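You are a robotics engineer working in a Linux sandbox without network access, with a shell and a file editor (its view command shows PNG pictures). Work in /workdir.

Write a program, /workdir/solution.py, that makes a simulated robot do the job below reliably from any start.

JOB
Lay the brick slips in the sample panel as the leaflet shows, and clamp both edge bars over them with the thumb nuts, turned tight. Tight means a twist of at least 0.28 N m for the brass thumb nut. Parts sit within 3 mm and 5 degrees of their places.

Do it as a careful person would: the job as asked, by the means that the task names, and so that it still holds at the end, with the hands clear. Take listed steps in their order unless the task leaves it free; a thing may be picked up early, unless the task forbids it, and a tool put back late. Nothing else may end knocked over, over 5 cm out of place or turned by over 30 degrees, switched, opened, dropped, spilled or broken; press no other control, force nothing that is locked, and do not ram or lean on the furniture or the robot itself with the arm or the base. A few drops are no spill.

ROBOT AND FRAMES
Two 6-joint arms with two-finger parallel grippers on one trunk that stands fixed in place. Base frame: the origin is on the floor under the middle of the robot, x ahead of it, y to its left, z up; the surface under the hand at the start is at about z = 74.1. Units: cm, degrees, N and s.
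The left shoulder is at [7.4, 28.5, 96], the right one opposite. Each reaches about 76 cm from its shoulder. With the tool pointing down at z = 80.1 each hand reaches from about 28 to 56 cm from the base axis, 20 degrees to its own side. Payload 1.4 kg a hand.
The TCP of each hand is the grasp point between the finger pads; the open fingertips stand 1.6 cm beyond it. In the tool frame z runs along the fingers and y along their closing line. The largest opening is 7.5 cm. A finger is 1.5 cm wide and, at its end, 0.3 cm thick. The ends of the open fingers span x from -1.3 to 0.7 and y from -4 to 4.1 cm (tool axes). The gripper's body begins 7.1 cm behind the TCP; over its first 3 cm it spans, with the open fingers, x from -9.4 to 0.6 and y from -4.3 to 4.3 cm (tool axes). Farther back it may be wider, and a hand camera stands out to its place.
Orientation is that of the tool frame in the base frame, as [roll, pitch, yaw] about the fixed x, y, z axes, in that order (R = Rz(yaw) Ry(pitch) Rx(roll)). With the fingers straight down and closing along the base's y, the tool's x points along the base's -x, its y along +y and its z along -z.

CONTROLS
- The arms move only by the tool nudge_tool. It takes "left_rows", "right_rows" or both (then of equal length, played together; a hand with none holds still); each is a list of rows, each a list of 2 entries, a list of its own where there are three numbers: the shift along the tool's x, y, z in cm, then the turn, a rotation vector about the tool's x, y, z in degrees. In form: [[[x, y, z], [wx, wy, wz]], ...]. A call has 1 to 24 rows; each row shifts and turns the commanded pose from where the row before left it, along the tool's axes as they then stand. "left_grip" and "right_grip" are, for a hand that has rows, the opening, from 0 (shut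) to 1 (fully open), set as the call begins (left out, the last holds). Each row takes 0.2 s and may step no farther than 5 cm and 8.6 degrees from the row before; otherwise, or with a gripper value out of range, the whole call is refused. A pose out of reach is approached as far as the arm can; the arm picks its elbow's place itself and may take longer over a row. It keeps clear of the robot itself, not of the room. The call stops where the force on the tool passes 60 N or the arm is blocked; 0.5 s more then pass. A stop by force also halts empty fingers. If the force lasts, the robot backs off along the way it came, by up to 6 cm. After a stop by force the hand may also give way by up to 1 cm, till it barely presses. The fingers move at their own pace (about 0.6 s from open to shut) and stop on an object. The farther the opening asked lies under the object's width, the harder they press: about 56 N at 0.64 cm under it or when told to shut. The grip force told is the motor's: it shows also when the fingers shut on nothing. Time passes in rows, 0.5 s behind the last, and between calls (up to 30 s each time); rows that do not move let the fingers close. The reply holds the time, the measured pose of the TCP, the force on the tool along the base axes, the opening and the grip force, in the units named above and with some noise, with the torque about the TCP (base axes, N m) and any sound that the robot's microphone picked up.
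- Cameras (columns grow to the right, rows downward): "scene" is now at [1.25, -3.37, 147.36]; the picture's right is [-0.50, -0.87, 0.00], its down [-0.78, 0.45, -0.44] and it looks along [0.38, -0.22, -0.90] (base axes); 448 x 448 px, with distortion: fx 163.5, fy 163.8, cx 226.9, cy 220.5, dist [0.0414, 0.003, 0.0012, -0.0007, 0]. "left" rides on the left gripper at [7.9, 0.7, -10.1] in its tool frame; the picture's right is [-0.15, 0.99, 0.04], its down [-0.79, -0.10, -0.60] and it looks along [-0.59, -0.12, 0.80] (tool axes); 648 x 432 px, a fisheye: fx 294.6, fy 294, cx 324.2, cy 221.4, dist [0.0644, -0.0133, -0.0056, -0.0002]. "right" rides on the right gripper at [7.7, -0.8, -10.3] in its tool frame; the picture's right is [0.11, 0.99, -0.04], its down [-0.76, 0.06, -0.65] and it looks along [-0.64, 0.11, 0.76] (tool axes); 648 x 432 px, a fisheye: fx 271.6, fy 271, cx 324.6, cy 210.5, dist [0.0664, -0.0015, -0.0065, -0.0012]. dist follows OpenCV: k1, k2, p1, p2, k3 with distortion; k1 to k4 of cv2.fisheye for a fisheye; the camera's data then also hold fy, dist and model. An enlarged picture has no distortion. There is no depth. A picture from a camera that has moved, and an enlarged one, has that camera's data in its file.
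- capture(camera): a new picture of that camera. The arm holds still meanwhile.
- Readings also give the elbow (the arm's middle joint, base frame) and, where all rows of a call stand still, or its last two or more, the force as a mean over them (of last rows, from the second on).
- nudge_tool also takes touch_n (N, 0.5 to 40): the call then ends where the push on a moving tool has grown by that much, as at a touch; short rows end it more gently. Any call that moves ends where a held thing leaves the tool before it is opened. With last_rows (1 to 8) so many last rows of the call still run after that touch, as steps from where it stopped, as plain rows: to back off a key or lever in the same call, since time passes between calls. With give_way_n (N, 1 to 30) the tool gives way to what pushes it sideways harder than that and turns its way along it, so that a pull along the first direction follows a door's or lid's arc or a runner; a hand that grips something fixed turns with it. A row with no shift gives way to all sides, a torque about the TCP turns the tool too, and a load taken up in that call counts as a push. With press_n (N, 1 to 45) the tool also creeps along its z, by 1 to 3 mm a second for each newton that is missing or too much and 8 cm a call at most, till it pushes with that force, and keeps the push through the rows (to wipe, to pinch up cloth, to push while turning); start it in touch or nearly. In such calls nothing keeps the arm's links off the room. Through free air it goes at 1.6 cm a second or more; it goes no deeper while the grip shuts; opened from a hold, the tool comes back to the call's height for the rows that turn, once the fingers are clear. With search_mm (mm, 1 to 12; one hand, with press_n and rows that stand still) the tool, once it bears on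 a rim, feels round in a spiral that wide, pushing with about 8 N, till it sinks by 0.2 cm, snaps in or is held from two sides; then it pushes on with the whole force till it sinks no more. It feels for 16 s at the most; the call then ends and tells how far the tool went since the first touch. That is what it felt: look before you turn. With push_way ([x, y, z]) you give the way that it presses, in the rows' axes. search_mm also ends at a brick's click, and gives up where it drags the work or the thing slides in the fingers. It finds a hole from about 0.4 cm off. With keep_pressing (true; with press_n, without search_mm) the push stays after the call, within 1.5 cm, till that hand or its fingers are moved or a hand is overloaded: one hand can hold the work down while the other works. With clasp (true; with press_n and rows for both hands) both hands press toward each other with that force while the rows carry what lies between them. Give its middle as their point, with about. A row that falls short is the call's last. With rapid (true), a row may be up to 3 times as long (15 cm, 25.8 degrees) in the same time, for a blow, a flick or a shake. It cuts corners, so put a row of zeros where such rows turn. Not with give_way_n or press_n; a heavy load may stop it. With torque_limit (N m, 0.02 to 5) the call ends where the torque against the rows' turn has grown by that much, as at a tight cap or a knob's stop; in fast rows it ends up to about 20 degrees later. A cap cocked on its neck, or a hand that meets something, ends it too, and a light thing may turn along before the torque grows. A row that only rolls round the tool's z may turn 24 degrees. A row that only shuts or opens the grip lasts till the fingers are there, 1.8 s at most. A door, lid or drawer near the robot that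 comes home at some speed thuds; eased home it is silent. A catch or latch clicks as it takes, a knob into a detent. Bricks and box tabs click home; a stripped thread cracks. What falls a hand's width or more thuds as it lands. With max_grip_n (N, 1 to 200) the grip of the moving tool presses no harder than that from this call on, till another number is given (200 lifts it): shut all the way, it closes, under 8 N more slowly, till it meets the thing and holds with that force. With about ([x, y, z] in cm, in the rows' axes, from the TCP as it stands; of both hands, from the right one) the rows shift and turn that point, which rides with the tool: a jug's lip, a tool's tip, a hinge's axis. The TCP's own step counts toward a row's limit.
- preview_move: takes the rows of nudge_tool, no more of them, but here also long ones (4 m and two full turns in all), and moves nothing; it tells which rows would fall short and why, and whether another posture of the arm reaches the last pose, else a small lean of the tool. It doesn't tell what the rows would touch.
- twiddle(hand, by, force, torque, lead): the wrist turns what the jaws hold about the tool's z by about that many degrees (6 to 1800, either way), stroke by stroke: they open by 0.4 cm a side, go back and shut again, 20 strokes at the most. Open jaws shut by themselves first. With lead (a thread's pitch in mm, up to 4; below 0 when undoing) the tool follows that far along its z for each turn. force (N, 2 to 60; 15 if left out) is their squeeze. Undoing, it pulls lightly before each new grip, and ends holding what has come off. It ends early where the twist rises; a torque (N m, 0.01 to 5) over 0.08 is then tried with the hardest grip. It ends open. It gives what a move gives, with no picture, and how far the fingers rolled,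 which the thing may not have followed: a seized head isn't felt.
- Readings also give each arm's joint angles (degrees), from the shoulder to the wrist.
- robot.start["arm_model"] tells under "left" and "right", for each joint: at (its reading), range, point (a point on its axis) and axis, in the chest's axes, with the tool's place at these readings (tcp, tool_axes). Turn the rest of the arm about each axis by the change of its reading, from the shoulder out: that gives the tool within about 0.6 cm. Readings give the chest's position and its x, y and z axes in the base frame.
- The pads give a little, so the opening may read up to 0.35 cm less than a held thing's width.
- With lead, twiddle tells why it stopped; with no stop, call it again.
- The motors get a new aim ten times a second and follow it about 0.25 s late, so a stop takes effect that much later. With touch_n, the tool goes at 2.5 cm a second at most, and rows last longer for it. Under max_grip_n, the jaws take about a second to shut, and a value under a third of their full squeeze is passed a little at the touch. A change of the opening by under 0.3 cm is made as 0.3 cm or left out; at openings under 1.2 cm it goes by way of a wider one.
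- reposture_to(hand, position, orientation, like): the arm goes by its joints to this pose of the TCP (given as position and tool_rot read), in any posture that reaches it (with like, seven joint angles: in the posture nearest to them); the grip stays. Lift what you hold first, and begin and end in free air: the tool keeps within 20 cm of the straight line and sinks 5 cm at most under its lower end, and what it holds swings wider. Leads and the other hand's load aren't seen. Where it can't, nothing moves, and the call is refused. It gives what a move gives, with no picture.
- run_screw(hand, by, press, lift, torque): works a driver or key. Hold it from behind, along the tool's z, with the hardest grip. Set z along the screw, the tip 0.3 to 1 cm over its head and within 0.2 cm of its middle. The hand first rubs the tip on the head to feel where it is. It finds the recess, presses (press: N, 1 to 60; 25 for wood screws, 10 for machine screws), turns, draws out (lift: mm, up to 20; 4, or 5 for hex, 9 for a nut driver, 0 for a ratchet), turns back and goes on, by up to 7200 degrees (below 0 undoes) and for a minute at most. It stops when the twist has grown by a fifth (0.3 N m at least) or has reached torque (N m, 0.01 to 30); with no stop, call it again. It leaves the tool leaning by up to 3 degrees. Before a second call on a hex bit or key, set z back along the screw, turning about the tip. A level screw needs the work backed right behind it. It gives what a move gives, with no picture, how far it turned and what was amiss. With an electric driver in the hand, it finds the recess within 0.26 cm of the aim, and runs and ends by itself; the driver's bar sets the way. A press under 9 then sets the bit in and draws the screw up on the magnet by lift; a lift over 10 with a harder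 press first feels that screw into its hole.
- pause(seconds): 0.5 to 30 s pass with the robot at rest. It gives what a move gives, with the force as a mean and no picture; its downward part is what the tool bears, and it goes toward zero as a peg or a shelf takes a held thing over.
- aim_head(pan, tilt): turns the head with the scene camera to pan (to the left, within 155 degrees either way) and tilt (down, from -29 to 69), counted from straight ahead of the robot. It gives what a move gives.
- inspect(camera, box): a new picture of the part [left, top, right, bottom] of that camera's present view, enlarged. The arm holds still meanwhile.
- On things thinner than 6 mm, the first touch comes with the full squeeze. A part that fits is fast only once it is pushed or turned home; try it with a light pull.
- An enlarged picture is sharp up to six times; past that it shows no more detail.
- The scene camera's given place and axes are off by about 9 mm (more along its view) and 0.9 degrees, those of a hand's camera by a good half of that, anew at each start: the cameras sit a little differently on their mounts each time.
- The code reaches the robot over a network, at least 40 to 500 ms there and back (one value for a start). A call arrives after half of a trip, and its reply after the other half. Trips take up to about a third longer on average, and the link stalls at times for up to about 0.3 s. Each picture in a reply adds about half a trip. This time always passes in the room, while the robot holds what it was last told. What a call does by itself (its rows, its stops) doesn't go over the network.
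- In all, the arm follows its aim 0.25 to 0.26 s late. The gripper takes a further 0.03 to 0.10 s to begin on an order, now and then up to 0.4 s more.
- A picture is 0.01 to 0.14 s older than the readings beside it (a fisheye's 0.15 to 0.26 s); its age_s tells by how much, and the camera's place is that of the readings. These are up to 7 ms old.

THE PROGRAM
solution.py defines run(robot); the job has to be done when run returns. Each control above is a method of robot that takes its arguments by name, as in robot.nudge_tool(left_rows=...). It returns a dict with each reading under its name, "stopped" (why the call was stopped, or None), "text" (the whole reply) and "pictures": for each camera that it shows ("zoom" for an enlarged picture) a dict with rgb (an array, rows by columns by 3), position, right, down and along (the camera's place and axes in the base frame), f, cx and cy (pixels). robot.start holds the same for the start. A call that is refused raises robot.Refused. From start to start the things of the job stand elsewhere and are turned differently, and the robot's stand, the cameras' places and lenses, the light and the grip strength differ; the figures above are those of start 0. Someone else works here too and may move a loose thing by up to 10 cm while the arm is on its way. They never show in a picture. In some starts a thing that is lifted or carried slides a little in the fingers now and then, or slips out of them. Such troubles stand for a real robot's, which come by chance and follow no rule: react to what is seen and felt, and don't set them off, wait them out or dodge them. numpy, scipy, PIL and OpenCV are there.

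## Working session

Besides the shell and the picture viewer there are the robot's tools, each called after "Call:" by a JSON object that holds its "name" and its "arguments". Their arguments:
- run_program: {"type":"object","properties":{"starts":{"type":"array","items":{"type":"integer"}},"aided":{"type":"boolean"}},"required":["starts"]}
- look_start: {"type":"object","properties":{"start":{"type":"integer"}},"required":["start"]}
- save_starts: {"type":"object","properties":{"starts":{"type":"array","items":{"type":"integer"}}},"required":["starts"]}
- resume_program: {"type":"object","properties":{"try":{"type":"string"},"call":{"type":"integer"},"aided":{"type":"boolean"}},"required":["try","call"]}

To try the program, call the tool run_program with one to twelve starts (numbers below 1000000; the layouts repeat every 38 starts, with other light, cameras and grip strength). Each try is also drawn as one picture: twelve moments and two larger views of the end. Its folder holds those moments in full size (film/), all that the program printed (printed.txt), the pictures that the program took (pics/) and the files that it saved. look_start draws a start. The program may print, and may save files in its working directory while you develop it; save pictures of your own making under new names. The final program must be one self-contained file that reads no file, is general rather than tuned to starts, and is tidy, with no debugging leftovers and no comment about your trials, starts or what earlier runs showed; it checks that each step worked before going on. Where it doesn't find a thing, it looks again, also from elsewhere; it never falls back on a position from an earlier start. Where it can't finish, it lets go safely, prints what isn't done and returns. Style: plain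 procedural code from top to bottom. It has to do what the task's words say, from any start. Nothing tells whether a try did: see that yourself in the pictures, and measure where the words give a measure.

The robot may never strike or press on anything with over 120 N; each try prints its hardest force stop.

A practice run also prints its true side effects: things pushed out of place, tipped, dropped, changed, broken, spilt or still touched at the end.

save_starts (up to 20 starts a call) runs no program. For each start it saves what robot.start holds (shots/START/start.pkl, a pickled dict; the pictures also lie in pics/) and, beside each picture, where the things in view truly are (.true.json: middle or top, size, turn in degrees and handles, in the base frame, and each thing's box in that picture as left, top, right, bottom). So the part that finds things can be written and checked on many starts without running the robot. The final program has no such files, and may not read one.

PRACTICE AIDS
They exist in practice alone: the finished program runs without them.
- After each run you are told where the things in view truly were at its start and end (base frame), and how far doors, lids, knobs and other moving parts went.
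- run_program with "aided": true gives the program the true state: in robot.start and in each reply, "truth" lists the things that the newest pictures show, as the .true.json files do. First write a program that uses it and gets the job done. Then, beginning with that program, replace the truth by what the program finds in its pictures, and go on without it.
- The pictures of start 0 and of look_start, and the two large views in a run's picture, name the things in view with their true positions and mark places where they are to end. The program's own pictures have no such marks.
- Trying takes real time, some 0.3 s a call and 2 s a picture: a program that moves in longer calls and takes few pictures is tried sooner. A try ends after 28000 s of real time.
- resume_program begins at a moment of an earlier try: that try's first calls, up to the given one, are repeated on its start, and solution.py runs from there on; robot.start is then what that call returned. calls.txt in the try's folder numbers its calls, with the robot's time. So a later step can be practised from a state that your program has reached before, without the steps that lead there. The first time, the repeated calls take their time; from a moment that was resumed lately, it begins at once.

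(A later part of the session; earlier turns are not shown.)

```bash
cd /workdir && cat src/c_survey.py
```

```text
# ---------------------------------------------------------------- finding things

FAR_ABOVE = np.array([1, 0, 1e3])
MAP_BORDER = 80
CLUTTER_HEIGHT = 5.5
LOOKS = {"yellow slip": "yellow", "red slip": "red", "half slip": "red", "edge bar": "grey", "thumb nut": "brass"}
# What a part must show at least: its weakest side, its fit, the share of it in view and the share in its colour.
SIGNS = {"yellow slip": (0.03, 0.35, 0.65, 0.9), "red slip": (0.03, 0.35, 0.65, 0.95), "half slip": (0.25, 0.5, 0.75, 0.9),
         "edge bar": (0.03, 0.58, 0.65, 0.7), "thumb nut": (0.03, 0.62, 0.9, 0.15)}


def plan_view(pictures):
    """Joins pictures taken from one place into one that looks straight down. At the height of
    the parts' tops it has two pixels to each cell of the map."""
    eye, cell, level = pictures[0]["camera"][:3, 3], MAP_CELL / 2, table_height() + 1.4
    points = xyz(*np.indices(2 * np.array(MAP_SHAPE))) * cell + (*MAP_CORNER, level)
    rgb, usable = np.zeros(points.shape, np.uint8), np.zeros(points.shape[:2], np.uint8)
    for picture in pictures:
        pixels = project(picture, points)
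        seen = sample(cv2.erode(picture["usable"], disc(2), borderValue=0), pixels) > 0
        rgb[seen], usable[seen] = sample(picture["rgb"], pixels)[seen], 1
    cy, cx = (eye[:2] - MAP_CORNER) / cell
    view = prepared(dict(rgb=rgb, position=eye, right=(0, 1, 0), down=(1, 0, 0), along=(0, 0, -1),
                         f=(eye[2] - level) / cell, cx=cx, cy=cy))
    view["usable"] = cv2.erode(usable, disc(3))
    blot(view, TRUNK, 5)
    return view


def edge_maps(view):
    """Maps of how clear an edge there is, for normals 15 degrees apart."""
    slope, maps = np.stack(np.gradient(view["channels"], axis=(0, 1)), -1), []
    for angle in np.radians(np.arange(0, 180, 15)):
        across, along = length(slope @ (np.cos(angle), np.sin(angle))), length(slope @ (np.sin(angle), -np.cos(angle)))
        clear = np.where(view["usable"], across ** 2 / (across ** 2 + 4 * along ** 2 + 0.02 ** 2), 0.2)
        maps.append(np.pad(cv2.GaussianBlur(np.float32(clear), (0, 0), 1.2)[::2, ::2], MAP_BORDER))
    return maps


def best_places(maps, edges, turns, where=True, least=0.0):
    """Tries a flat edge model all over the map. Gives the poses where it matches, the best first.
    Even the weakest of its four sides has to be clearer than least."""
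    best, best_turn = np.zeros((2, *MAP_SHAPE))
    normals = np.degrees(np.arctan2(edges[:, 7], edges[:, 6]))
    sides = np.round(normals / 90).astype(int) % 4
    for turn in turns:
        clear = np.zeros((4, *MAP_SHAPE), np.float32)
        cells = np.round(apply(pose(turn=(0, 0, turn)), edges[:, :3]) / MAP_CELL).astype(int) + MAP_BORDER
        for (x, y, _), normal, side in zip(cells, normals, sides):
            clear[side] += maps[round((normal + turn) / 15) % 12][x:x + MAP_SHAPE[0], y:y + MAP_SHAPE[1]]
        clear /= np.bincount(sides)[:, None, None]
        score = clear.mean(0) * (clear.min(0) > least) * where
        best, best_turn = np.maximum(best, score), np.where(score > best, turn, best_turn)
    peak = (best == cv2.dilate(best, disc(5))) & (best > 0)
    return pose(xyz(*map_points()[peak].T, table_height()), xyz(z=best_turn[peak]))[np.argsort(-best[peak])]


def head_view(robot):
    """The table as the head camera sees it, from a row of enlarged pictures."""
    lens, pictures = robot.start["pictures"]["scene"], []
    width = int(0.84 * lens["f"])
    top = int(lens["cy"] - 0.42 * width)
    for left in np.linspace(0, lens["rgb"].shape[1] - width, 4).astype(int).tolist():
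        picture = prepared(robot.inspect(camera="scene", box=[left, top, left + width, top + width])["pictures"]["zoom"])
        pictures.append(dict(picture, camera=world["head error"] @ picture["camera"]))
    return plan_view(pictures)


def on_map(view, image):
    """What an image of the view shows at each cell of the table top."""
    return sample(np.float32(image), project(view, xyz(*np.moveaxis(map_points(), -1, 0), table_height())))


def table_colour(view):
    bare = (on_map(view, view["usable"]) > 0.9) & world["table"] & (world["room"] > 2)
    if bare.sum() < 100:
        raise Trouble("the table is not in sight")
    return np.percentile(on_map(view, view["channels"])[bare], 40, axis=0)


def colours(view):
    """The view's channels against the grey of the panel, whatever the camera's colour cast."""
    return cv2.GaussianBlur(view["channels"], (0, 0), 1) - table_colour(view) + world["table tint"]


def has_colour(kind, colour):
    light, warm, red = np.moveaxis(colour, -1, 0)
    if LOOKS[kind] == "grey":
        return (light < 0) & (np.hypot(warm + 0.04, 1.5 * (red + 0.01)) < 0.1)
    if LOOKS[kind] == "red":
        return (red > 0.07) & (red > 0.62 * warm)
    return (warm > 0.06) & (red < 0.62 * warm)


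def guess_panel(maps):
    return best_places(maps, panel_edges(FAR_ABOVE)[::3], np.arange(-180, 0, 2))[0]


def set_scale(scale):
    """A larger kit lies farther from the head camera."""
    world["panel"][:3, 3] = world["head"] + (world["panel"][:3, 3] - world["head"]) * scale / world["scale"]
    world.update({"scale": scale, "table height": world["panel"][2, 3]})


def find_panel(robot):
    """Finds the panel. That it lies level gives the error of the head camera's axes, and the
    table's rough height gives a rough scale."""
    view = head_view(robot)
    maps, eye, fits = edge_maps(view), view["camera"][:3, 3], []
    for world["scale"] in np.arange(0.88, 1.16, 0.03):
        fits.append((*fit(view, guess_panel(maps), panel_edges, (0.7, 0.7, 1.5, 0.7, 0.7, 1)), world["scale"]))
    panel, score, world["scale"] = max(fits, key=lambda found: found[1])
    if score < 0.4:
        raise Trouble("the panel is not in sight")
    world["table tint"] = table_colour(view) - top_colour(view, "panel", panel)
    error = pose(eye, np.degrees(np.cross(panel[:3, 2], (0, 0, 1)))) @ pose(-eye)
    world.update({"panel": error @ panel, "head": eye, "head error": error})
    set_scale(world["scale"] * (eye[2] - table_height()) / (eye[2] - world["panel"][2, 3]))


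def is_smooth(colour):
    return length(np.concatenate(np.gradient(colour, axis=(0, 1)), -1)) < 0.02


def is_paper(view, colour):
    """Paper has the hue of the panel. Where it is too bright for the camera, it fades from that to white."""
    tint, hue = world["table tint"][1:], colour[..., 1:]
    white = tint - table_colour(view)[1:]
    fading = np.clip(hue @ white / (white @ white + 1e-6), 0, 1) * (view["rgb"].max(-1) > 240)
    paper = fading[..., None] * white
    return (length(hue - paper) < 0.43 * length(tint - paper)) & (colour[..., 0] > -0.25)


def leaflet_on(hull, border):
    """The leaflet that stands on the near side of a patch: the four corners of its foot and the two of its ridge."""
    sides = np.roll(hull, -1, 0) - hull
    front = np.argmax(sides[:, 1] - 2 * np.abs(sides[:, 0]) - 3 * (hull[:, 0] + sides[:, 0] / 2))
    along = xyz(*sides[front]) / length(sides[front])
    back, border = np.cross(along, (0, 0, 1)), xyz(*(border - hull[front]).T)
    first, last = np.percentile(border[np.abs(border @ back) < 1.2] @ along, [2, 98])
    profile = np.clip(last - first, 38, 50) * np.array([0 * back, 0.46 * back, 0.23 * back + xyz(z=0.63)])
    return xyz(*hull[front], table_height()) + np.r_[profile + first * along, profile + last * along]


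def find_leaflets(view):
    """The standing leaflets: the large patches of paper that have print on them."""
    colour, leaflets = colours(view), []
    paper = (on_map(view, is_paper(view, colour) & view["usable"]) > 0.5) & ~footprint("panel", world["panel"], 1.2)
    paper = cv2.morphologyEx(np.uint8(paper), cv2.MORPH_OPEN, np.ones((3, 3)))
    plain = on_map(view, is_smooth(colour) | (view["usable"] == 0))
    for outline in cv2.findContours(paper, cv2.RETR_EXTERNAL, cv2.CHAIN_APPROX_NONE)[0]:
        hull = MAP_CORNER + MAP_CELL * cv2.approxPolyDP(cv2.convexHull(outline), 2.5, True)[:, 0, ::-1]
        if cv2.contourArea(outline) * MAP_CELL ** 2 > 80 and hull[:, 0].min() > 35:
            inside = cv2.erode(np.uint8(map_patch(hull)), disc(4)) > 0
            if plain[inside].sum() < 0.87 * inside.sum():
                leaflets.append(leaflet_on(hull, MAP_CORNER + MAP_CELL * outline[:, 0, ::-1]))
    return leaflets


def hide_print(view):
    """Masks the leaflets' pictures of the parts, but not their blank edges, beside which a real part may lie."""
    for leaflet in world["leaflets"]:
        blot(view, 0.98 * leaflet + 0.02 * np.roll(leaflet, 3, 0), 0)


def share(view, mask, kind, T):
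    """How much of a part's top lies on the mask."""
    return sample(np.float32(mask), top_pixels(view, kind, T)).mean()


def footprint(kind, T, margin=0.0):
    return map_patch(apply(T, corners(kind, margin)))


def candidates(view, lenience):
    """What has the outline and the colour of a part, as (score, kind, pose), the best first."""
    maps, colour, found = edge_maps(view), colours(view), []
    near = length(map_points() - world["panel"][:2, 3]) < 70
    for kind in filter(is_missing, KINDS):
        least_clear, least_score, least_seen, least_coloured = SIGNS[kind]
        coloured, edges = has_colour(kind, colour) & (view["usable"] > 0), part_edges(kind, FAR_ABOVE, False)
        where = near & (cv2.blur(np.float32(coloured), (13, 13))[::2, ::2] > 0.7 * least_coloured)
        for guess in best_places(maps, edges, np.arange(0, 1 if kind == "thumb nut" else 180, 3), where, least_clear)[:16]:
            T, score = fit(view, guess, lambda _: edges, (0.4, 0.4, 0.5, 0, 0, 2 * (kind != "thumb nut")))
            seen = share(view, view["usable"], kind, T)
            if score + lenience > least_score and seen > least_seen and share(view, coloured, kind, T) > least_coloured * seen:
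                found.append((score + 0.3 * seen, kind, T))
    return sorted(found, key=lambda candidate: -candidate[0])


def overlap(part, others, margin=0.0):
    """The share of a part's footprint that lies on others of its colour, given as (kind, pose)."""
    cells = footprint(part["kind"], part["pose"])
    alike = [footprint(kind, T, margin) for kind, T in others if LOOKS[kind] == LOOKS[part["kind"]]]
    return (cells & np.any(alike, 0)).sum() / max(cells.sum(), 1)


def is_seated(part):
    return overlap(part, [(SEATS[seat][0], world["panel"] @ T) for seat, T in world["seated"].items()], 0.6) > 0.8


def add_part(part):
    """Notes a loose part, if one of its kind is missing and it isn't one that is known already."""
    loose = [(other["kind"], other["pose"]) for other in world["parts"]]
    if is_missing(part["kind"]) and not is_seated(part) and overlap(part, loose) < 0.3:
        world["parts"].append(part)


def covered(view, bodies, margin):
    """The pixels of a view that bodies, given as (kind, pose), cover."""
    rest = dict(view, usable=np.ones_like(view["usable"]))
    for kind, T in bodies:
        blot(rest, apply(T, corners(kind)), margin)
    return rest["usable"] == 0


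def note_backdrop(view):
    """Keeps the colours of the table without the loose parts, and of the panel as it is now."""
    backdrop, panel = world.setdefault("backdrop", colours(view)), covered(view, [("panel", world["panel"])], 15)
    backdrop[panel] = colours(view)[panel]
    backdrop[covered(view, [(part["kind"], part["pose"]) for part in world["parts"]], 4)] = world["table tint"]


def stray_nuts(view):
    """The patches of brass that are not in the backdrop, as candidates: a nut may have tipped or dropped."""
    colour, backdrop = colours(view), world["backdrop"]
    change = length(colour - np.clip(colour, cv2.erode(backdrop, disc(2)), cv2.dilate(backdrop, disc(2))))
    seated = covered(view, [(kind, world["panel"] @ T) for kind, T in panel_solids() if kind == "thumb nut"], 3)
    new = np.float32((change > 0.08) & has_colour("thumb nut", colour) & ~seated & view["usable"])
    _, _, sizes, middles = cv2.connectedComponentsWithStats(np.uint8(cv2.blur(new, (7, 7)) > 0.4))
    found = [(min(area / 5, 5 / area), "thumb nut", pose(xyz(*MAP_CORNER + middle[::-1] * MAP_CELL / 2, table_height())))
             for area, middle in zip(sizes[:, -1] * MAP_CELL ** 2 / 4, middles) if 1 < area < 20]
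    return sorted(found, key=lambda candidate: -candidate[0])


def at_rest(kind, level, balance=(0, 0)):
    """How a part lies under a level pose: on the plane over the panel that is lowest where the part balances."""
    cells, steepest = footprint(kind, level, -0.4), 0 if kind == "thumb nut" else 0.7
    places = apply(inv(level), xyz(*map_points()[cells].T)) * [1, 1, 0] + [0, 0, 1]
    along, across, height = linprog((*balance, 1), -places, -panel_heights()[cells], bounds=[(-steepest, steepest)] * 2 + [(0, 9)]).x
    return raised(level, table_height() + height - level[2, 3]) @ pose(turn=np.degrees(np.arctan([across, -along, 0])))


def is_perched(part):
    return part["pose"][2, 3] > table_height() + 0.5


def note_parts(view, found):
    """Notes the candidates of a view as loose parts. One that lies on the panel is nearer the camera by its height."""
    for _, kind, T in found:
        top = xyz(z=size_of(kind)[2])
        ray, level = apply(T, top) - view["camera"][:3, 3], T
        for _ in range(2):
            rest = at_rest(kind, level)
            off = apply(rest, top) - apply(T, top)
            level, rest = pose(ray * off[2] / ray[2] - off) @ [level, rest]
        add_part({"kind": kind, "pose": rest})


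def map_table(view):
    """Maps the bare table, and as clutter the leaflets and whatever else is not of the kit."""
    for leaflet in world["leaflets"]:
        blot(view, leaflet, 3)
    colour, tint = colours(view), world["table tint"][1:]
    seen = on_map(view, view["usable"]) > 0.9
    bare = seen & (on_map(view, is_smooth(colour) & (colour[..., 1:] @ tint > 0.5 * tint @ tint)) > 0.9)
    panel = footprint("panel", world["panel"], 4)
    kit = np.any([footprint(part["kind"], part["pose"], 2.6) for part in world["parts"]] + [panel], 0)
    _, labels = cv2.connectedComponents(cv2.morphologyEx(np.uint8(bare | panel), cv2.MORPH_OPEN, disc(3)))
    top = np.uint8(map_patch(map_points()[labels == map_value(labels, world["panel"][:3, 3])]))
    things = cv2.morphologyEx(np.uint8(seen & ~bare & ~kit) & cv2.erode(top, disc(5 / MAP_CELL)), cv2.MORPH_OPEN, disc(2))
    world["table"], world["clutter"] = (bare | kit) & (cv2.erode(top, disc(2)) > 0), CLUTTER_HEIGHT * things
    for leaflet in world["leaflets"]:
        rise = leaflet[2] - leaflet[0]
        height = rise[2] * (1 - np.abs((map_points() - leaflet[2, :2]) @ rise[:2]) / (rise[:2] @ rise[:2]))
        world["clutter"] = np.maximum(world["clutter"], map_patch(leaflet) * height)


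def survey(robot):
    """Brings all that is known of the table up to date from the head camera. What is hidden from
    it, or still shows its colour, stays where it was."""
    view = head_view(robot)
    guesses = (world["panel"], guess_panel(edge_maps(view)))
    panel, score = max((fit(view, guess, panel_edges, (0.5, 0.5, 0, 0, 0, 1)) for guess in guesses), key=lambda found: found[1])
    if score > 0.3 and not is_within(gap(world["panel"], panel), 0.3, 1, 0.6):
        world["panel"] = panel
    world["leaflets"] = find_leaflets(view)
    hide_print(view)
    colour = colours(view)
    possible = {kind: has_colour(kind, colour) | (view["usable"] == 0) for kind in KINDS}

    def presence(kind, T):
        return share(view, possible[kind], kind, T) / SIGNS[kind][3]

    world["seated"] = {seat: T for seat, T in world["seated"].items() if presence(SEATS[seat][0], world["panel"] @ T) > 0.25}
    known, world["parts"] = world["parts"], []
    note_parts(view, candidates(view, 0))
    for part in known:
        if presence(part["kind"], part["pose"]) > 0.8:
            add_part(part)
    if world["gauged"] and not world["nuts' turn"]:
        note_backdrop(view)
        world["nuts' turn"] = not any(map(open_seats, KINDS[:-1]))
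    if world["nuts' turn"]:
        note_parts(view, stray_nuts(view))
    map_table(view)
```

```bash
cd /workdir && cat src/d_plan.py
```

```text
# ---------------------------------------------------------------- free space

# Maps of the table have x along their rows and y along their columns.
MAP_CORNER, MAP_CELL, MAP_SHAPE = np.array([-10.0, -100.0]), 0.4, (280, 440)
# The robot's trunk above the table, and two corners of its plate, which overhangs the table.
TRUNK = np.array([(x, y, z) for x in (-10, 13.5) for y in (-40.5, 40.5) for z in (78, 92)])
TRUNK_PLATE = (-10, -45.4, 77.5), (17.1, 45.4, 85)
# The front, side and top of the zone that the controller keeps the arms out of, and its underside.
TRUNK_ZONE, TRUNK_ZONE_FLOOR = np.array([16.3, 44.6, 87.5]), 78
TRAVEL_HEIGHT = 8.5


def map_points():
    return MAP_CORNER + MAP_CELL * np.moveaxis(np.indices(MAP_SHAPE), 0, -1)


def map_value(grid, points):
    cell = np.clip(np.round((points[..., :2] - MAP_CORNER) / MAP_CELL).astype(int), 0, np.array(MAP_SHAPE) - 1)
    return grid[cell[..., 0], cell[..., 1]]


def map_patch(points):
    """The cells under a convex body."""
    cells = np.int32(np.round((points[:, :2] - MAP_CORNER) / MAP_CELL))[:, ::-1]
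    return cv2.fillConvexPoly(np.zeros(MAP_SHAPE, np.uint8), cv2.convexHull(np.ascontiguousarray(cells)), 1) > 0


def disc(radius):
    return cv2.getStructuringElement(cv2.MORPH_ELLIPSE, (2 * round(radius) + 1,) * 2)


def heights_of(bodies):
    return np.max([map_patch(body) * (body[:, 2].max() - table_height()) for body in bodies], 0)


def panel_heights():
    return heights_of([apply(world["panel"] @ T, corners(kind)) for kind, T in panel_solids() + [("panel", np.eye(4))]])


def map_obstacles(without=None):
    """Maps the height of everything over the table, as it is and with a margin round it."""
    loose = [apply(part["pose"], corners(part["kind"])) for part in world["parts"] if part is not without]
    shoulders = [shoulder(hand) + xyz((-4, 4, 4, -4), (-4, -4, 4, 4), 4) for hand in SIDE]
    heights = np.maximum(heights_of(loose + shoulders + [TRUNK]), np.maximum(world["clutter"], panel_heights() if "panel" in world else 0))
    world["heights"], world["heights with margin"] = heights, cv2.dilate(heights, disc(1.6 / MAP_CELL))
    world["room"] = (cv2.distanceTransform(np.uint8(heights == 0), cv2.DIST_L2, 5) - 0.5) * MAP_CELL


def room_round(kind, T):
    """How far a part at each of these poses would be from the nearest other thing."""
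    x, y, _ = corners(kind)[2]
    footprint = xyz(*np.meshgrid(np.linspace(-x, x, int(2 + 1.3 * x)), np.linspace(-y, y, int(2 + y)))).reshape(-1, 3)
    return map_value(world["room"], apply(T, footprint)).min(-1)


def finger_points(opening):
    outline = [(0.6, 0.3, 1.6), (-0.8, 0.3, 1.5), (-2.0, 0.2, -0.3), (0.7, 0.5, 0), (-3.9, 0.3, -3.4), (0.7, 2.0, -4.7)]
    return np.array([(x, way * (y + opening / 2), z) for way in (-1, 1) for x, y, z in outline])


def body_points(hand, T, joints, opening):
    """The outermost points of the camera (four), the gripper and the wrist's motors, for each hand pose."""
    gripper = [(x, way * y, z) for x in (-9.4, -4.4, 0.6) for way in (-1, 1) for y, z in ((opening / 2 + 2.55, -5), (4.3, -7.3))]
    gripper += [(1.5, 0, -4), (1.2, 0, -8), (2.5, 0, -19)]
    camera = [arms[hand]["mount"][:3, 3] + (x, y, z) for x, z in ((0.9, 0.7), (2.4, -1.2)) for y in (-1.2, 1.2)]
    motors = [(-11, y, z) for y, z in ((0, 3), (0, -3), (3, 0), (-3, 0))] + [(x, y, z) for x, z in ((-5, 0), (-4, -8), (4, -8), (4, 2)) for y in (-4, 4)]
    wrist = pose(apply(T, [-WRIST_TO_TCP])[:, 0], xyz(z=-SIDE[hand] * joints[:, 0])) @ pose(turn=xyz(y=joints[:, 1:4].sum(1)))
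    return np.concatenate([apply(T, camera + gripper), apply(wrist, motors)], 1)


def room_to_trunk(hand, joints, opening, sink):
    """How far the hand, as its joints read, stays out of the zone round the trunk."""
    T = link_poses(hand, joints)[-1]
    points = np.concatenate([body_points(hand, T, joints, opening), apply(T, finger_points(opening))], 1)
    beyond = xyz(points[..., 0], np.abs(points[..., 1]), points[..., 2] - sink) - TRUNK_ZONE
    beyond[:, :4] += 1
    return np.maximum(beyond.max(-1), TRUNK_ZONE_FLOOR - points[..., 2]).min(-1)


def strain(hand, T, opening=FULL_OPENING, sink=0.5):
    """How awkward each hand pose is: infinite where it is out of reach or would touch something.
    The arm may have to be commanded lower by sink."""
    joints, spare = readings_for(hand, T)
    read_and_true = np.array([joints, joints + joint_errors(arms[hand]["errors"], joints)])
    leeway = np.minimum(read_and_true - JOINT_RANGE[:, 0], JOINT_RANGE[:, 1] - read_and_true).min((0, -1))
    fine = (spare > 0.25) & (leeway > 2)
    cost = np.full(spare.shape, np.inf)
    T, joints, spare, leeway = T[fine], joints[fine], spare[fine], leeway[fine]
    fingers, body = apply(T, finger_points(opening)), body_points(hand, T, joints, opening)
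    finger_room = (fingers[..., 2] - map_value(world["heights"], fingers)).min(-1) - table_height()
    body_room = (body[..., 2] - map_value(world["heights with margin"], body)).min(-1) - table_height()
    near, trunk_room = T[:, 0, 3] < 36, np.full(len(T), 9.0)
    trunk_room[near] = room_to_trunk(hand, joints[near], opening, sink)
    awkward = (4 * np.exp(-spare) + 3 * np.exp(-leeway / 6) + np.maximum(spare - 30, 0) / 4
               + 6 * np.exp(-np.abs(body_room) / 1.2) + 7 * np.exp(-np.abs(trunk_room)))
    for barred in arms[hand]["barred"]:
        unlike = (((T - barred) / [0.35, 0.35, 0.35, 6]) ** 2).sum((1, 2))
        awkward = np.where(unlike < 0.4, np.inf, np.maximum(awkward, 15 * np.exp(-unlike)))
    cost[fine] = np.where((finger_room > -0.25) & (body_room > 0.8) & (trunk_room > 0.3), awkward, np.inf)
    return cost


def tip_pose(place, yaw=0, tilt=0, roll=0):
    """The hand with its fingertips at a place, pointing ahead along yaw by tilt from straight down."""
    return pose(place, xyz(z=yaw)) @ pose(turn=-xyz(y=tilt)) @ pose(turn=xyz(z=roll)) @ DOWN @ pose(-FINGERTIP)


def to_polar(hand, T):
    """A hand pose as seen from the shoulder: bearing, radius, height and turn from straight down."""
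    tip = apply(T, FINGERTIP) - shoulder(hand)
    bearing = np.degrees(np.arctan2(tip[1], tip[0]))
    return np.r_[bearing, length(tip[:2]), tip[2], turn_of(pose(turn=(0, 0, -bearing)) @ T @ DOWN)]


def from_polar(hand, polar):
    swing = pose(shoulder(hand), xyz(z=polar[..., 0]))
    return swing @ pose(xyz(polar[..., 1], 0, polar[..., 2]), polar[..., 3:]) @ DOWN @ pose(-FINGERTIP)


def tip_height(T):
    return (T @ np.r_[FINGERTIP, 1])[..., 2] - table_height()


def in_reach(hand, T):
    """A hand pose in free air, drawn toward the shoulder where the arm would run out of stretch."""
    short = np.maximum(np.clip(0.2 * (tip_height(T) - 3), 0, 1.2) - readings_for(hand, T)[1], 0)
    toward = (shoulder(hand) - T[..., :3, 3]) * [1, 1, 0]
    return pose(toward * (short / length(toward))[..., None]) @ T


def lifted(hand, T):
    """A hand pose raised to the height for travel."""
    return in_reach(hand, raised(T, np.maximum(TRAVEL_HEIGHT - tip_height(T), 0)))


def sweep(hand, stops):
    """Closely spaced hand poses through stops given in polar form."""
    legs = []
    for start, end in zip(stops, stops[1:]):
        count = int(1 + length((end - start) / [3.5, 3, 2, 7, 7, 7]))
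        legs.append(start + (end - start) * np.arange(1, count + 1)[:, None] / count)
    return from_polar(hand, np.vstack(legs))


def route(hand, start, goal, opening):
    """A free way from one hand pose to another: up, round the shoulder, and down."""
    first, last = to_polar(hand, lifted(hand, start)), to_polar(hand, lifted(hand, goal))
    detours = [[]]
    for rise in (0, 6):
        for radius in (48, 40, 32, 25):
            for upright in (1, 0):
                detours.append([np.r_[end[0], radius, max(first[2], last[2]) + rise, end[3:] * upright] for end in (first, last)])
    costs = []
    for detour in detours:
        strains = strain(hand, sweep(hand, [first] + detour + [last]), opening)
        tight_start = np.isfinite(strains).argmax()
        costs.append(100 * tight_start + (strains[tight_start:] + 1).sum())
    if min(costs) > 1000:
        raise Trouble("there is no free way for the arm")
    return sweep(hand, [to_polar(hand, start), first] + detours[np.argmin(costs)] + [last, to_polar(hand, goal)])


# ---------------------------------------------------------------- choosing grips

# How far the fingertips go below a part's top, and where along it they may hold it. A long slip
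# is held toward the end nearer the hand's camera, so that this end stays in view.
GRIP_DEPTH = {"yellow slip": 0.9, "red slip": 0.9, "half slip": 0.8, "edge bar": 0.87, "thumb nut": 1.15}
GRIP_PLACES = {"yellow slip": (3.2, 4.5), "red slip": (3.2, 4.5), "half slip": (0.5, -1.5, 2.5),
               "edge bar": (0.5, -1.5, 2.5), "thumb nut": (0,)}
# Tilted farther than this, the shut fingers touch with their slippery backs instead of their pads.
PAD_TILT = 43


def variety(count):
    """Chance costs, which make a step go another way after it has failed."""
    return world["chance"].uniform(0, min(world["failures"], 3), count)


def grips_for(kind):
    """Hand poses in a part's frame, and how poor a grip each is."""
    turns, tilts = (0, 180), (-20, -10, 0, 10, 18, 25, 31, 36)
    if kind == "thumb nut":
        turns, tilts = np.arange(0, 360, 15), tilts + (40, 44, 47, 50)
    turn, tilt, place = (a.ravel() for a in np.meshgrid(turns, tilts, GRIP_PLACES[kind]))
    tip = xyz(-place, 0, SIZE[kind][2] - GRIP_DEPTH[kind]) * world["scale"] + xyz(z=0.5 * np.abs(np.sin(np.radians(tilt))))
    return pose(turn=xyz(z=turn)) @ tip_pose(tip, 0, tilt), (tilt / 20) ** 2 + 0.5 * np.abs(place - GRIP_PLACES[kind][0])


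def same_looks(kind):
    """The turns that leave a part as it was."""
    return pose(turn=xyz(z=np.arange(0, 360, 15 if kind == "thumb nut" else 180)))


def opening_for(kind):
    return min(size_of(kind)[1] + 1.5, FULL_OPENING)


def grip_strain(hand, T, opening, sink=0.5):
    """The strain of going down to hand poses from the height for travel."""
    cost = strain(hand, T, opening, sink)
    cost[cost < np.inf] += 0.5 * strain(hand, lifted(hand, T[cost < np.inf]), opening)
    return cost


def seat_strain(hand, kind, seats, grips):
    """For each grip: the least strain of seating the part with it, and the seat and pose for that."""
    choices = [(seat, seat_pose(seat) @ turn) for seat in seats for turn in same_looks(kind)]
    hands = raised(world["panel"] @ np.array([T for _, T in choices])[:, None] @ grips, 1.0)
    costs = grip_strain(hand, hands, size_of(kind)[1])
    if kind == "thumb nut":
        for swing in (-25, 25):
            costs += strain(hand, hands @ pose(turn=(0, 0, swing)), size_of(kind)[1])
        costs[:, slant(grips) > 1] = np.inf
    # Each arm takes the seats on its own side first.
    costs += np.array([[-0.15 * SIDE[hand] * (world["panel"][:3, :3] @ T[:3, 3])[1]] for _, T in choices])
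    return costs.min(0), [choices[i] for i in costs.argmin(0)]


def free_spots(kind, turn_step=30):
    """Poses on the bare table where a part can be put down for a new grip."""
    x, y, turn = (a.ravel() for a in np.meshgrid(np.arange(20, 62, 3), np.arange(-66, 45, 3), np.arange(0, 360, turn_step)))
    spots = pose(xyz(x, y, table_height()), xyz(z=turn))
    return spots[(room_round(kind, spots) > 1.8) & map_value(world["table"], apply(spots, corners(kind))).all(1)]


def righting_grips(tip):
    """Hand poses round a nut that lies tipped over, in its frame, and how poor a grip each is.
    Only those straight across its head are good."""
    turns = (0, 180) if tip == 180 else np.add.outer((0, 90, 180, 270), (-20, 0, 20))
    turn, tilt = (a.ravel() for a in np.meshgrid(turns, (-30, 0, 25, 45)))
    hands = tip_pose(apply(stance(tip), xyz(z=NUT_HEAD * world["scale"])), turn, tilt) @ pose((0, 0, 0.55))
    too_low = 0.2 - apply(hands, finger_points(0))[..., 2].min(1)
    return inv(stance(tip)) @ raised(hands, np.maximum(too_low, 0)), 9 * (turn % 180 != 0)


def plan_righting(part):
    """The next move for a nut on its rim or upside down. It is taken with the hand tilted one way
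    and put down with the hand tilted the other way, or first put where a hand can do that."""
    kind, tip, opening = part["kind"], tipping(part["pose"]), opening_for(part["kind"])
    (grips, poor), turns, spots = righting_grips(tip), same_looks(kind)[:1 if tip == 90 else None], free_spots(kind)
    there = {(hand, by): grip_strain(hand, spots[:, None] @ stance(tip - by) @ grips, opening) + poor for hand in SIDE for by in (0, 75)}
    onward = np.min([(there[hand, 0] + there[hand, 75].min(0)).min(1) for hand in SIDE], 0) + 6
    remote = 0.05 * length(spots[:, :3, 3] - part["pose"][:3, 3]) + 6 / room_round(kind, spots) + variety(len(spots))
    plans = []
    for (hand, by), put in there.items():
        take = grip_strain(hand, part["pose"] @ turns[:, None] @ grips, opening) + variety(len(grips))
        total = take.min(0) + put + remote[:, None] + (poor if by else onward[:, None])
        spot, best = np.unravel_index(total.argmin(), total.shape)
        turn = turns[take[:, best].argmin()]
        plans.append((total[spot, best], hand, turn @ grips[best], None, spots[spot] @ stance(tip - by) @ inv(turn)))
    return min(plans, key=lambda plan: plan[0])


def plan_move(part, away_from=None):
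    """The best next move for a part, straight to a seat or to a spot from which it can be seated:
    (cost, hand, grip, seat or None, pose there). With away_from, it only makes room for that part."""
    kind = part["kind"]
    map_obstacles(part)
    if tipping(part["pose"]):
        return plan_righting(part)
    grips, poor = grips_for(kind)
    take, put, plans = {}, {}, []
    for hand in SIDE:
        take[hand] = poor + grip_strain(hand, part["pose"] @ grips, opening_for(kind)) + variety(len(grips)) + variety(1)
        put[hand], where = seat_strain(hand, kind, open_seats(kind), grips)
        best = np.argmin(take[hand] + put[hand] + poor)
        plans.append(((take[hand] + put[hand] + poor)[best], hand, grips[best], *where[best]))
    spots = free_spots(kind, 360 if kind == "thumb nut" else 30)
    if away_from:
        plans, spots = [(np.inf, None, None, None, None)], spots[length(spots[:, :3, 3] - away_from["pose"][:3, 3]) > 30]
    if min(plan[0] for plan in plans) > 6 and len(spots) and np.isfinite(list(take.values())).any():
        there = {hand: grip_strain(hand, spots[:, None] @ grips, opening_for(kind)) for hand in SIDE}
        onward = np.min([(there[hand] + 2 * poor + put[hand]).min(1) for hand in SIDE], 0)
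        by_second_spot = [(there[hand] + poor + (there[hand] + onward[:, None]).min(0)).min(1) + 6 for hand in SIDE]
        onward = np.min([onward] + by_second_spot, 0) + 0.03 * length(spots[:, :3, 3] - part["pose"][:3, 3])
        for hand in SIDE:
            total = take[hand] + there[hand] + onward[:, None] + 6
            spot, best = np.unravel_index(total.argmin(), total.shape)
            plans.append((total[spot, best], hand, grips[best], None, spots[spot]))
    return min(plans, key=lambda plan: plan[0])


def best_press(hand, part, shift):
    """The least strain of drawing a part along, and the hand's pose in the part's frame for that.
    The fingertips press ahead of the middle, so that the part trails straight."""
    size, way = size_of(part["kind"]), shift @ part["pose"][:3, :3]
    foremost = way * ((size[:2] / 2 - 1.2) / (np.abs(way[:2]) + 1e-9)).min()
    bearing = to_polar(hand, tip_pose(part["pose"][:3, 3]))[0]
    ahead, yaw, tilt, roll = (a.ravel() for a in np.meshgrid((0.25, 1), (bearing, 0), (-30, -15, 0, 15, 30, PAD_TILT, 50, 58, 64), np.arange(-105, 106, 15)))
    presses = tip_pose(apply(part["pose"], ahead[:, None] * foremost + xyz(z=size[2])), yaw, tilt, roll)
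    cost = sum(grip_strain(hand, pose(share * shift) @ presses, 0, 3) for share in (0, 0.5, 1)) / 3
    cost += ahead + (tilt / 40) ** 2 + 5 * (tilt > PAD_TILT) + (roll / 120) ** 2 + variety(len(cost))
    return cost.min(), inv(part["pose"]) @ presses[cost.argmin()]


def plan_slide(part):
    """The first stroke of sliding a part, under the shut fingers, to where it can be gripped:
    (cost, hand, the hand's pose in the part's frame, shift)."""
    kind, start = part["kind"], part["pose"]
    map_obstacles(part)

    def strokes(step, lengths):
        angle, far = np.meshgrid(np.radians(np.arange(0, 360, step)), lengths)
        return xyz(far * np.cos(angle), far * np.sin(angle)).reshape(-1, 3)

    def tightness(before, shifts):
        way = pose(before[:, None] + shifts[:, None] * np.linspace(0.1, 1, 10)[:, None]) @ start
        room = room_round(kind, way)
        free = (room.min(1) > min(0.5, room_round(kind, start) - 0.1)) & (room[:, -1] > 0.5)
        on_table = way[:, -1, 0, 3] > min(start[0, 3] - 0.1, 22)
        return np.where(free & on_table, length(shifts) * (0.15 + 0.5 * np.exp(-room).mean(1)), np.inf)

    first, second = strokes(6, (1.5, 3, 5, 8, 11, 15, 19, 23, 28)), strokes(45, (0, 3, 6, 10))[7:]
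    cost = tightness(0 * first, first)
    first, cost = np.repeat(first[cost < np.inf], len(second), 0), np.repeat(cost[cost < np.inf], len(second))
    second = np.resize(second, first.shape)
    cost = cost + tightness(first, second) + 0.7 * second.any(1) + variety(len(cost))
    first, second, cost = first[cost < np.inf], second[cost < np.inf], cost[cost < np.inf]
    ends, index = np.unique(np.round((first + second) / [1, 2, 1]) * [1, 2, 1], axis=0, return_inverse=True)
    grips, poor = grips_for(kind)
    there = (pose(ends) @ start)[:, None] @ grips[poor < 2]
    cost += np.min([(grip_strain(hand, there, opening_for(kind) + 1) + poor[poor < 2]).min(1) for hand in SIDE], 0)[index]

    plans = [(np.inf, None, None, None)]
    for _ in range(30):
        if not np.isfinite(cost).any():
            break
        best = cost.argmin()
        shift = first[best] * min(1, 12 / length(first[best]))
        for hand in SIDE:
            effort, press = best_press(hand, part, shift)
            plans.append((effort + cost[best], hand, press, shift))
        cost[length(first - first[best]) < 0.1 * length(first[best])] = np.inf
    return min(plans, key=lambda plan: plan[0])
```

```bash
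cd /workdir && cat src/e_arm.py src/g_main.py
```

```text
# ---------------------------------------------------------------- moving an arm

def note(hand, reply):
    """Keeps an arm's readings. The first joint has play, so it trails its motor."""
    arm, read = arms[hand], pose(reply[hand + "_position"])
    read[:3, :3] = Rotation.from_euler("xyz", reply[hand + "_tool_rot"], degrees=True).as_matrix()
    joints = joints_for(hand, read)[0]
    swung = joints[0] - arm.get("joints", joints)[0]
    arm.update(read=read, joints=joints, opening=reply[hand + "_opening"], twist=reply[hand + "_wrist_torque"][2],
               trail=np.clip(arm.get("trail", 0) - swung / BASE_PLAY, -1, 1))


def hand_pose(hand, then=None):
    """Where the fingers are now, or were at earlier readings."""
    arm = arms[hand]
    readings = then or arm
    return true_pose(hand, arm["errors"], readings["joints"] + [readings["trail"] * BASE_PLAY, 0, 0, 0, 0, 0])


def commanded(hand):
    """Where the motors are sent: beyond the aim by what friction holds each joint back, and by
    what it gives under the force that the fingertips are to push with."""
    arm = arms[hand]
    joints = joints_for(hand, arm["aim"])[0]
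    tips = (link_poses(hand, joints + np.eye(7, 6))[-1] @ pose(FINGERTIP))[:, :3, 3]
    torques = (tips[:6] - tips[6]) @ arm["push"] / np.radians(100)
    return link_poses(hand, joints + arm["drag"] + JOINT_GIVE * torques)[-1]


def send(robot, hand, aims, opening=None, push=(0, 0, 0), **options):
    """Leads the arm through the aims, which are poses as it reads them. Tells whether it got
    through without a stop."""
    arm, rows = arms[hand], []
    for aim in aims:
        before, change = commanded(hand), joints_for(hand, aim)[0] - joints_for(hand, arm["aim"])[0]
        full = JOINT_DRAG * [1, to_polar(hand, aim)[1] / 45, 1, 1, 1, 1]
        arm.update(aim=aim, drag=np.clip(arm["drag"] + 3 * change, -full, full), push=np.clip(push, arm["push"] - 2, arm["push"] + 2))
        step = inv(before) @ commanded(hand)
        turn = turn_of(step)
        count = int(1 + max(length(step[:3, 3]) / 4.5, length(turn) / (24 if options.get("rapid") else 8)))
        rows += [[(step[:3, 3] / count @ pose(turn=turn * i / count)[:3, :3]).tolist(), (turn / count).tolist()] for i in range(count)]
    if opening is not None:
        options[hand + "_grip"] = float(min(opening / FULL_OPENING, 1))
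    for first in range(0, len(rows), 24):
        reply = robot.nudge_tool(**{hand + "_rows": rows[first:first + 24]}, **options)
        note(hand, reply)
        if reply["stopped"] or "out of reach" in reply["text"]:
            arm.update(aim=arm["read"], push=np.zeros(3))
            if "robot's body" in reply["text"]:
                arm["barred"].append(hand_pose(hand))
            return False
    return True


def set_opening(robot, hand, opening, **options):
    send(robot, hand, [arms[hand]["aim"]] * 6, opening, **options)


def move(robot, hand, goal, **options):
    """Moves the hand straight by what lies between it and the goal. Of the lead that the aim
    already has, only so much is kept, which bounds the push on anything in the way."""
    arm, bound = arms[hand], np.repeat([0.6, 2], 3)
    lead = gap(arm["read"], arm["aim"])
    step = gap(hand_pose(hand), in_reach(hand, goal)) + np.clip(lead, -bound, bound) - lead
    count = int(1 + length(step[:3]) / 1.2)
    return send(robot, hand, [stepped(arm["aim"], step * share) for share in np.linspace(0.2 / count, 1, count + 1)], **options)


def settle(robot, hand, goal, across, height, turn, tries=5):
    """Corrects the hand's pose until it is near enough to the goal."""
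    goal = in_reach(hand, goal)
    for _ in range(tries):
        miss = gap(hand_pose(hand), goal)
        if is_within(miss, across, height, turn):
            return True
        move(robot, hand, goal if abs(miss[2]) > height else raised(goal, -miss[2]))
    return is_within(gap(hand_pose(hand), goal), across, height, turn)


def travel(robot, hand, goal, opening=None):
    """Takes the hand to the goal over everything on the table."""
    arm, goal = arms[hand], in_reach(hand, goal)
    way = route(hand, hand_pose(hand), goal, arm["opening"] if opening is None else opening)
    arm["aim"] = arm["read"]
    through = send(robot, hand, link_poses(hand, readings_for(hand, way)[0])[-1], opening)
    arm["aim"] = arm["read"]
    if not through or not settle(robot, hand, goal, 0.9, 0.9, 3, 3):
        raise Trouble("the arm did not arrive")


def park(robot, hand):
    """Swings the arm aside, clear of the other arm and of the head camera's view."""
    rest = from_polar(hand, np.array([100 * SIDE[hand], 26, 0, 0, 0, 0]))
    if length(gap(hand_pose(hand), rest)[:3]) > 5:
        travel(robot, hand, rest)


# ---------------------------------------------------------------- the hand cameras

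def look(robot, hand):
    """A picture by the hand's camera, with the hand itself and the lens's rim masked."""
    picture, T = prepared(robot.capture(camera=hand)["pictures"][hand]), hand_pose(hand)
    picture["camera"] = T @ arms[hand]["mount"]
    rows, columns = np.indices(picture["usable"].shape)
    picture["usable"][np.hypot(columns - picture["cx"], rows - picture["cy"]) > 1.08 * picture["f"]] = 0
    for finger in finger_points(arms[hand]["opening"]).reshape(2, -1, 3):
        finger = np.vstack([finger, finger[-2:] + [(-2.5, 0, -4), (0, 0.5, -2.4)]])
        face = finger * [1, 0, 1] + xyz(y=np.sign(finger[0, 1]) * arms[hand]["opening"] / 2)
        blot(picture, apply(T, np.vstack([finger, face])), 4)
    for y in np.arange(-12, 12, 2):
        blot(picture, apply(T, [(0.7, y + dy, z) for dy in (0, 2) for z in (-6.8, -11)]), 4)
    return picture


def find_mount(robot, hand):
    """Measures where the camera sits on the hand, from the outline of the open fingers."""
    picture = prepared(robot.capture(camera=hand)["pictures"][hand])
    picture["camera"] = inv(arms[hand]["read"]) @ picture["camera"]
    fingers, score = fit(picture, np.eye(4), finger_edges, (0.7, 0.6, 0.7, 0.06, 0.06, 0.3))
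    return score, inv(fingers) @ picture["camera"]


def calibration_views(hand):
    """Varied hand poses from which the camera sees much of the panel."""
    side, views = SIDE[hand], []
    for along, across, height, yaw, tilt in ((8, -2, 17, -20, 10), (12, 2, 10, -75, 4), (-4, -3, 9, -85, 20), (-6, -4, 10, -10, 10),
                                             (13, -3, 9, 35, -6), (11, 3, 9, 0, 30), (4, -5, 9, -120, 3), (15, -4, 7, -30, 0)):
        middle = world["panel"][:3, 3] + (across, side * along, height)
        toward = (shoulder(hand) - middle) * [1, 1, 0]
        choices = tip_pose(middle + np.arange(0, 14, 2)[:, None] * toward / length(toward), side * yaw, tilt)
        views += list(choices[strain(hand, choices) < 2][:1])
    return views


def show_panel(robot, hand):
    """Shows the panel to a hand's camera from several sides, and keeps the pictures and readings."""
    arm, best, sights = arms[hand], 0, []
    map_obstacles()
    for view in calibration_views(hand):
        travel(robot, hand, view, FULL_OPENING)
        if best < 0.72:
            score, mount = find_mount(robot, hand)
            if score > best:
                best, arm["mount"] = score, mount
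        sights.append({"joints": arm["joints"], "trail": arm["trail"], "picture": look(robot, hand)})
    park(robot, hand)
    arm["sights"] = sights


def solve_errors(hand):
    """Works out from the pictures of the panel where the fingers truly are for given readings."""
    arm = arms[hand]

    def misses(unknowns):
        arm["errors"] = unknowns * ERROR_SPREAD
        rows = [gap(hand_pose(hand, sight), T) / np.repeat([0.08, 0.15], 3) for sight, T in seen]
        return np.concatenate(rows + [unknowns])

    solution = np.zeros(len(ERROR_SPREAD))
    for shift, turn in ((1.2, 2.5), (0.5, 1.0), (0.2, 0.4)):
        seen = []
        for sight in arm["sights"]:
            T, picture = hand_pose(hand, sight), sight["picture"]
            picture["camera"] = T @ arm["mount"]
            panel, score = fit(picture, world["panel"], panel_edges, [shift] * 3 + [turn] * 3, apply(inv(world["panel"]), T[:3, 3]))
            if score > 0.35:
                seen.append((sight, world["panel"] @ inv(panel) @ T))
        if len(seen) < 2:
            raise Trouble(f"the {hand} hand's camera does not find the panel")
        solution = least_squares(misses, solution, loss="soft_l1", f_scale=3, max_nfev=15).x
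        misses(solution)


# ---------------------------------------------------------------- the job

TRIES = 8
HEAD_AIMS = [(0, 60), (-20, 60), (20, 60), (0, 50), (0, 69), (-40, 60), (40, 60), (-20, 45)]
# Where the hand cameras search, ahead of the robot and beside the panel's middle. The strip
# along the trunk, which the head camera can't see, comes first.
SEARCH_PLACES = [(19, -12), (19, 12), (19, -38), (19, 38)] + [(x, y) for x in (40, 62) for y in (-38, -12, 12, 38)]


def park_all(robot, but=None):
    for hand in SIDE:
        if hand != but:
            park(robot, hand)


def search(robot, place):
    """Looks for parts round a place on the table with a hand's camera."""
    yaw, back = (a.ravel() for a in np.meshgrid(np.arange(-120, 121, 15), (7, 12, 17)))
    views = tip_pose(place + (0, 0, 17), yaw) @ pose(xyz(back))
    views, back = (a[apply(views, [arms["left"]["mount"][:3, 3]])[:, 0, 0] > 17] for a in (views, back))
    costs = {hand: strain(hand, views) + 0.2 * back + variety(len(views)) for hand in SIDE}
    hand = min(SIDE, key=lambda hand: costs[hand].min())
    if costs[hand].min() < np.inf:
        park_all(robot, but=hand)
        travel(robot, hand, views[costs[hand].argmin()], FULL_OPENING)
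        view = plan_view([look(robot, hand)])
        rows, columns = np.indices(view["usable"].shape)
        view["usable"][np.hypot(columns - view["cx"], rows - view["cy"]) > 1.4 * view["f"]] = 0
        hide_print(view)
        if world["nuts' turn"]:
            blot(view, np.vstack([apply(world["panel"] @ T, corners(kind, 0.5)) for kind, T in panel_solids()]), 0)
        note_parts(view, candidates(view, 0.1))


def look_over(robot):
    """Surveys the table, and searches with the hands for what is missing then."""
    map_obstacles()
    park_all(robot)
    survey(robot)
    for x, y in SEARCH_PLACES:
        if world["gauged"] and any(map(is_missing, KINDS)):
            map_obstacles()
            with suppress(Trouble):
                search(robot, xyz(x, y + world["panel"][1, 3], table_height()))


def face_panel(robot):
    map_obstacles()
    park_all(robot)
    pan, tilt = HEAD_AIMS[world["failures"]]
    robot.aim_head(pan=pan, tilt=tilt)
    find_panel(robot)


def calibrate(robot, hand):
    show_panel(robot, hand)
    solve_errors(hand)


def gauge(robot):
    """Measures the kit's scale by shutting the fingers on the slip that is easiest to reach."""
    choices = [(np.inf, None, None, None)]
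    for part in world["parts"]:
        if part["kind"].endswith("slip"):
            map_obstacles(part)
            grips, poor = grips_for(part["kind"])
            for hand in SIDE:
                cost = poor + grip_strain(hand, part["pose"] @ grips, FULL_OPENING) + variety(len(grips)) + variety(1)
                choices.append((cost.min() + (part["kind"] == "half slip"), hand, part, grips[cost.argmin()]))
    cost, hand, part, grip = min(choices, key=lambda choice: choice[0])
    if cost == np.inf:
        raise Trouble("no slip can be reached")
    map_obstacles(part)
    approach(robot, hand, part, grip)
    grasp(robot, hand, part, grip)
    width = arms[hand]["opening"] + PAD_GIVE
    open_and_leave(robot, hand, width + 1)
    park(robot, hand)
    set_scale(width / SIZE[part["kind"]][1])
    for hand in SIDE:
        solve_errors(hand)
    world.update(parts=[], gauged=True)


def best_plan(planner, parts):
    return min((planner(part) + (part,) for part in parts), key=lambda plan: plan[0])


def plan_room(blocked):
    """The move of a neighbour that does most to free a part that can't be reached."""
    plans, parts = [(np.inf,) * 6], world["parts"]
    for other in parts:
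        distance = length(other["pose"][:3, 3] - blocked["pose"][:3, 3])
        if other is not blocked and distance < 28:
            cost, *rest = plan_move(other, away_from=blocked)
            forget(other)
            plans.append((cost + distance / 5 + min(plan_move(blocked)[0], plan_slide(blocked)[0], 60), *rest, other))
            world["parts"] = parts
    return min(plans, key=lambda plan: plan[0])


def advance(robot, kind):
    """Makes the best next move toward seating a part of this kind: takes it if it can be gripped,
    or slides it to where it can (a nut would tip over), or else makes room round it."""
    parts = loose_parts(kind)
    cost, hand, grip, seat, target, part = best_plan(plan_move, parts)
    if cost == np.inf:
        cost, hand, press, shift, part = best_plan(plan_slide, parts)
        if cost < np.inf and kind != "thumb nut":
            map_obstacles(part)
            park_all(robot, but=hand)
            slide(robot, hand, part, press, shift)
            return
        cost, hand, grip, seat, target, part, _ = best_plan(plan_room, parts)
    if cost == np.inf:
        for part in parts:
            forget(part)
        raise Trouble(f"no {kind} can be reached")
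    map_obstacles(part)
    park_all(robot, but=hand)
    if not approach(robot, hand, part, grip):
        return
    pick_up(robot, hand, part, grip)
    if seat is None:
        set_down(robot, hand, target)
    elif kind == "thumb nut":
        screw_on(robot, hand, seat)
    else:
        seat_load(robot, hand, seat, target)


def return_to(robot, part, seat):
    """Finishes a part that was left or dropped at its seat."""
    map_obstacles(part)
    grips, poor = grips_for(part["kind"])
    plans = []
    for hand in SIDE:
        cost, where = seat_strain(hand, part["kind"], [seat], grips)
        cost = cost + poor + variety(len(grips))
        plans.append((cost.min(), hand, where[cost.argmin()][1], grips[cost.argmin()]))
    _, hand, target, grip = min(plans, key=lambda plan: plan[0])
    park_all(robot, but=hand)
    finish_in_place(robot, hand, seat, target, grip)
    forget(part)


def seat_one(robot, kind):
    """Brings one more part of this kind into a seat."""
    seats = open_seats(kind)
    for _ in range(10):
        at_seat = [(part, seat) for part in loose_parts(kind) for seat in seats for turn in same_looks(kind)
                   if is_within(gap(part["pose"], world["panel"] @ seat_pose(seat) @ turn), 0.8, 3, 8)]
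        if at_seat and (world["failures"] < 3 or kind == "thumb nut"):
            return_to(robot, *at_seat[0])
        elif loose_parts(kind):
            advance(robot, kind)
        else:
            raise Trouble(f"no loose {kind} is in sight")
        if open_seats(kind) != seats:
            return
    raise Trouble(f"the {kind} gets no nearer to its place")


def free_hand(robot, hand):
    """After a failed step: takes the hand up and away from the trunk, and puts down what it still
    holds. A part that has left the fingers is noted under them, for the next survey to check."""
    arm = arms[hand]
    if arm["load"] and arm["opening"] < 0.5:
        kind = arm["load"]["kind"]
        if kind != "thumb nut":
            add_part({"kind": kind, "pose": at_rest(kind, ground_under(hand_pose(hand) @ arm["load"]["pose"]))})
        arm["load"] = None
    map_obstacles()
    if hand_pose(hand)[2, 3] < TRUNK_ZONE[2]:
        move(robot, hand, lifted(hand, hand_pose(hand)))
        move(robot, hand, lifted(hand, pose(xyz(np.clip(26 - hand_pose(hand)[0, 3], 0, 5))) @ hand_pose(hand)))
    if arm["load"]:
        kind, grip = arm["load"]["kind"], inv(arm["load"]["pose"])
        spots = free_spots(kind) @ arm["load"]["stance"]
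        cost = grip_strain(hand, spots @ grip, opening_for(kind)) + 0.05 * length(spots[:, :3, 3] - hand_pose(hand)[:3, 3])
        if not np.isfinite(cost).any():
            raise Trouble(f"there is no room to put the {kind} down")
        set_down(robot, hand, spots[np.argmin(cost + variety(len(cost)))])


def insist(robot, step, *arguments):
    """Does a step. Where it fails, the hands are freed, the table is looked over and it is tried again."""
    for world["failures"] in range(TRIES):
        try:
            if world["failures"] and "panel" in world:
                for hand in SIDE:
                    free_hand(robot, hand)
                look_over(robot)
            step(robot, *arguments)
            return
        except (Trouble, robot.Refused) as trouble:
            print(f"A step failed: {trouble}.")
    raise Trouble(f"the step failed {TRIES} times")


def run(robot):
    for hand in SIDE:
        arms[hand] = {"push": np.zeros(3), "drag": np.zeros(6), "errors": np.zeros(len(ERROR_SPREAD)), "barred": [], "load": None}
        note(hand, robot.start)
        arms[hand].update(aim=arms[hand]["read"], mount=inv(arms[hand]["read"]) @ prepared(robot.start["pictures"][hand])["camera"])
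    world.clear()
    world.update({"scale": 1.0, "table height": ROUGH_TABLE_HEIGHT, "head error": np.eye(4), "parts": [], "seated": {},
                  "gauged": False, "nuts' turn": False, "clutter": np.zeros(MAP_SHAPE), "table": map_points()[..., 0] > 25,
                  "chance": np.random.default_rng(0)})
    try:
        insist(robot, face_panel)
        insist(robot, look_over)
        for hand in SIDE:
            insist(robot, calibrate, hand)
        insist(robot, gauge)
        for _ in range(2 * len(SEATS)):
            insist(robot, look_over)
            unfinished = [kind for kind in KINDS if open_seats(kind)]
            if not unfinished:
                break
            insist(robot, seat_one, unfinished[0])
    except Trouble as trouble:
        print(f"Giving up: {trouble}.")
        for hand in SIDE:
            with suppress(Trouble, robot.Refused):
                free_hand(robot, hand)
                park(robot, hand)
    undone = [f"{len(open_seats(kind))} x {kind}" for kind in KINDS if open_seats(kind)]
    print("Not done: " + ", ".join(undone) if undone else "The panel is laid and both thumb nuts are tight.")
```

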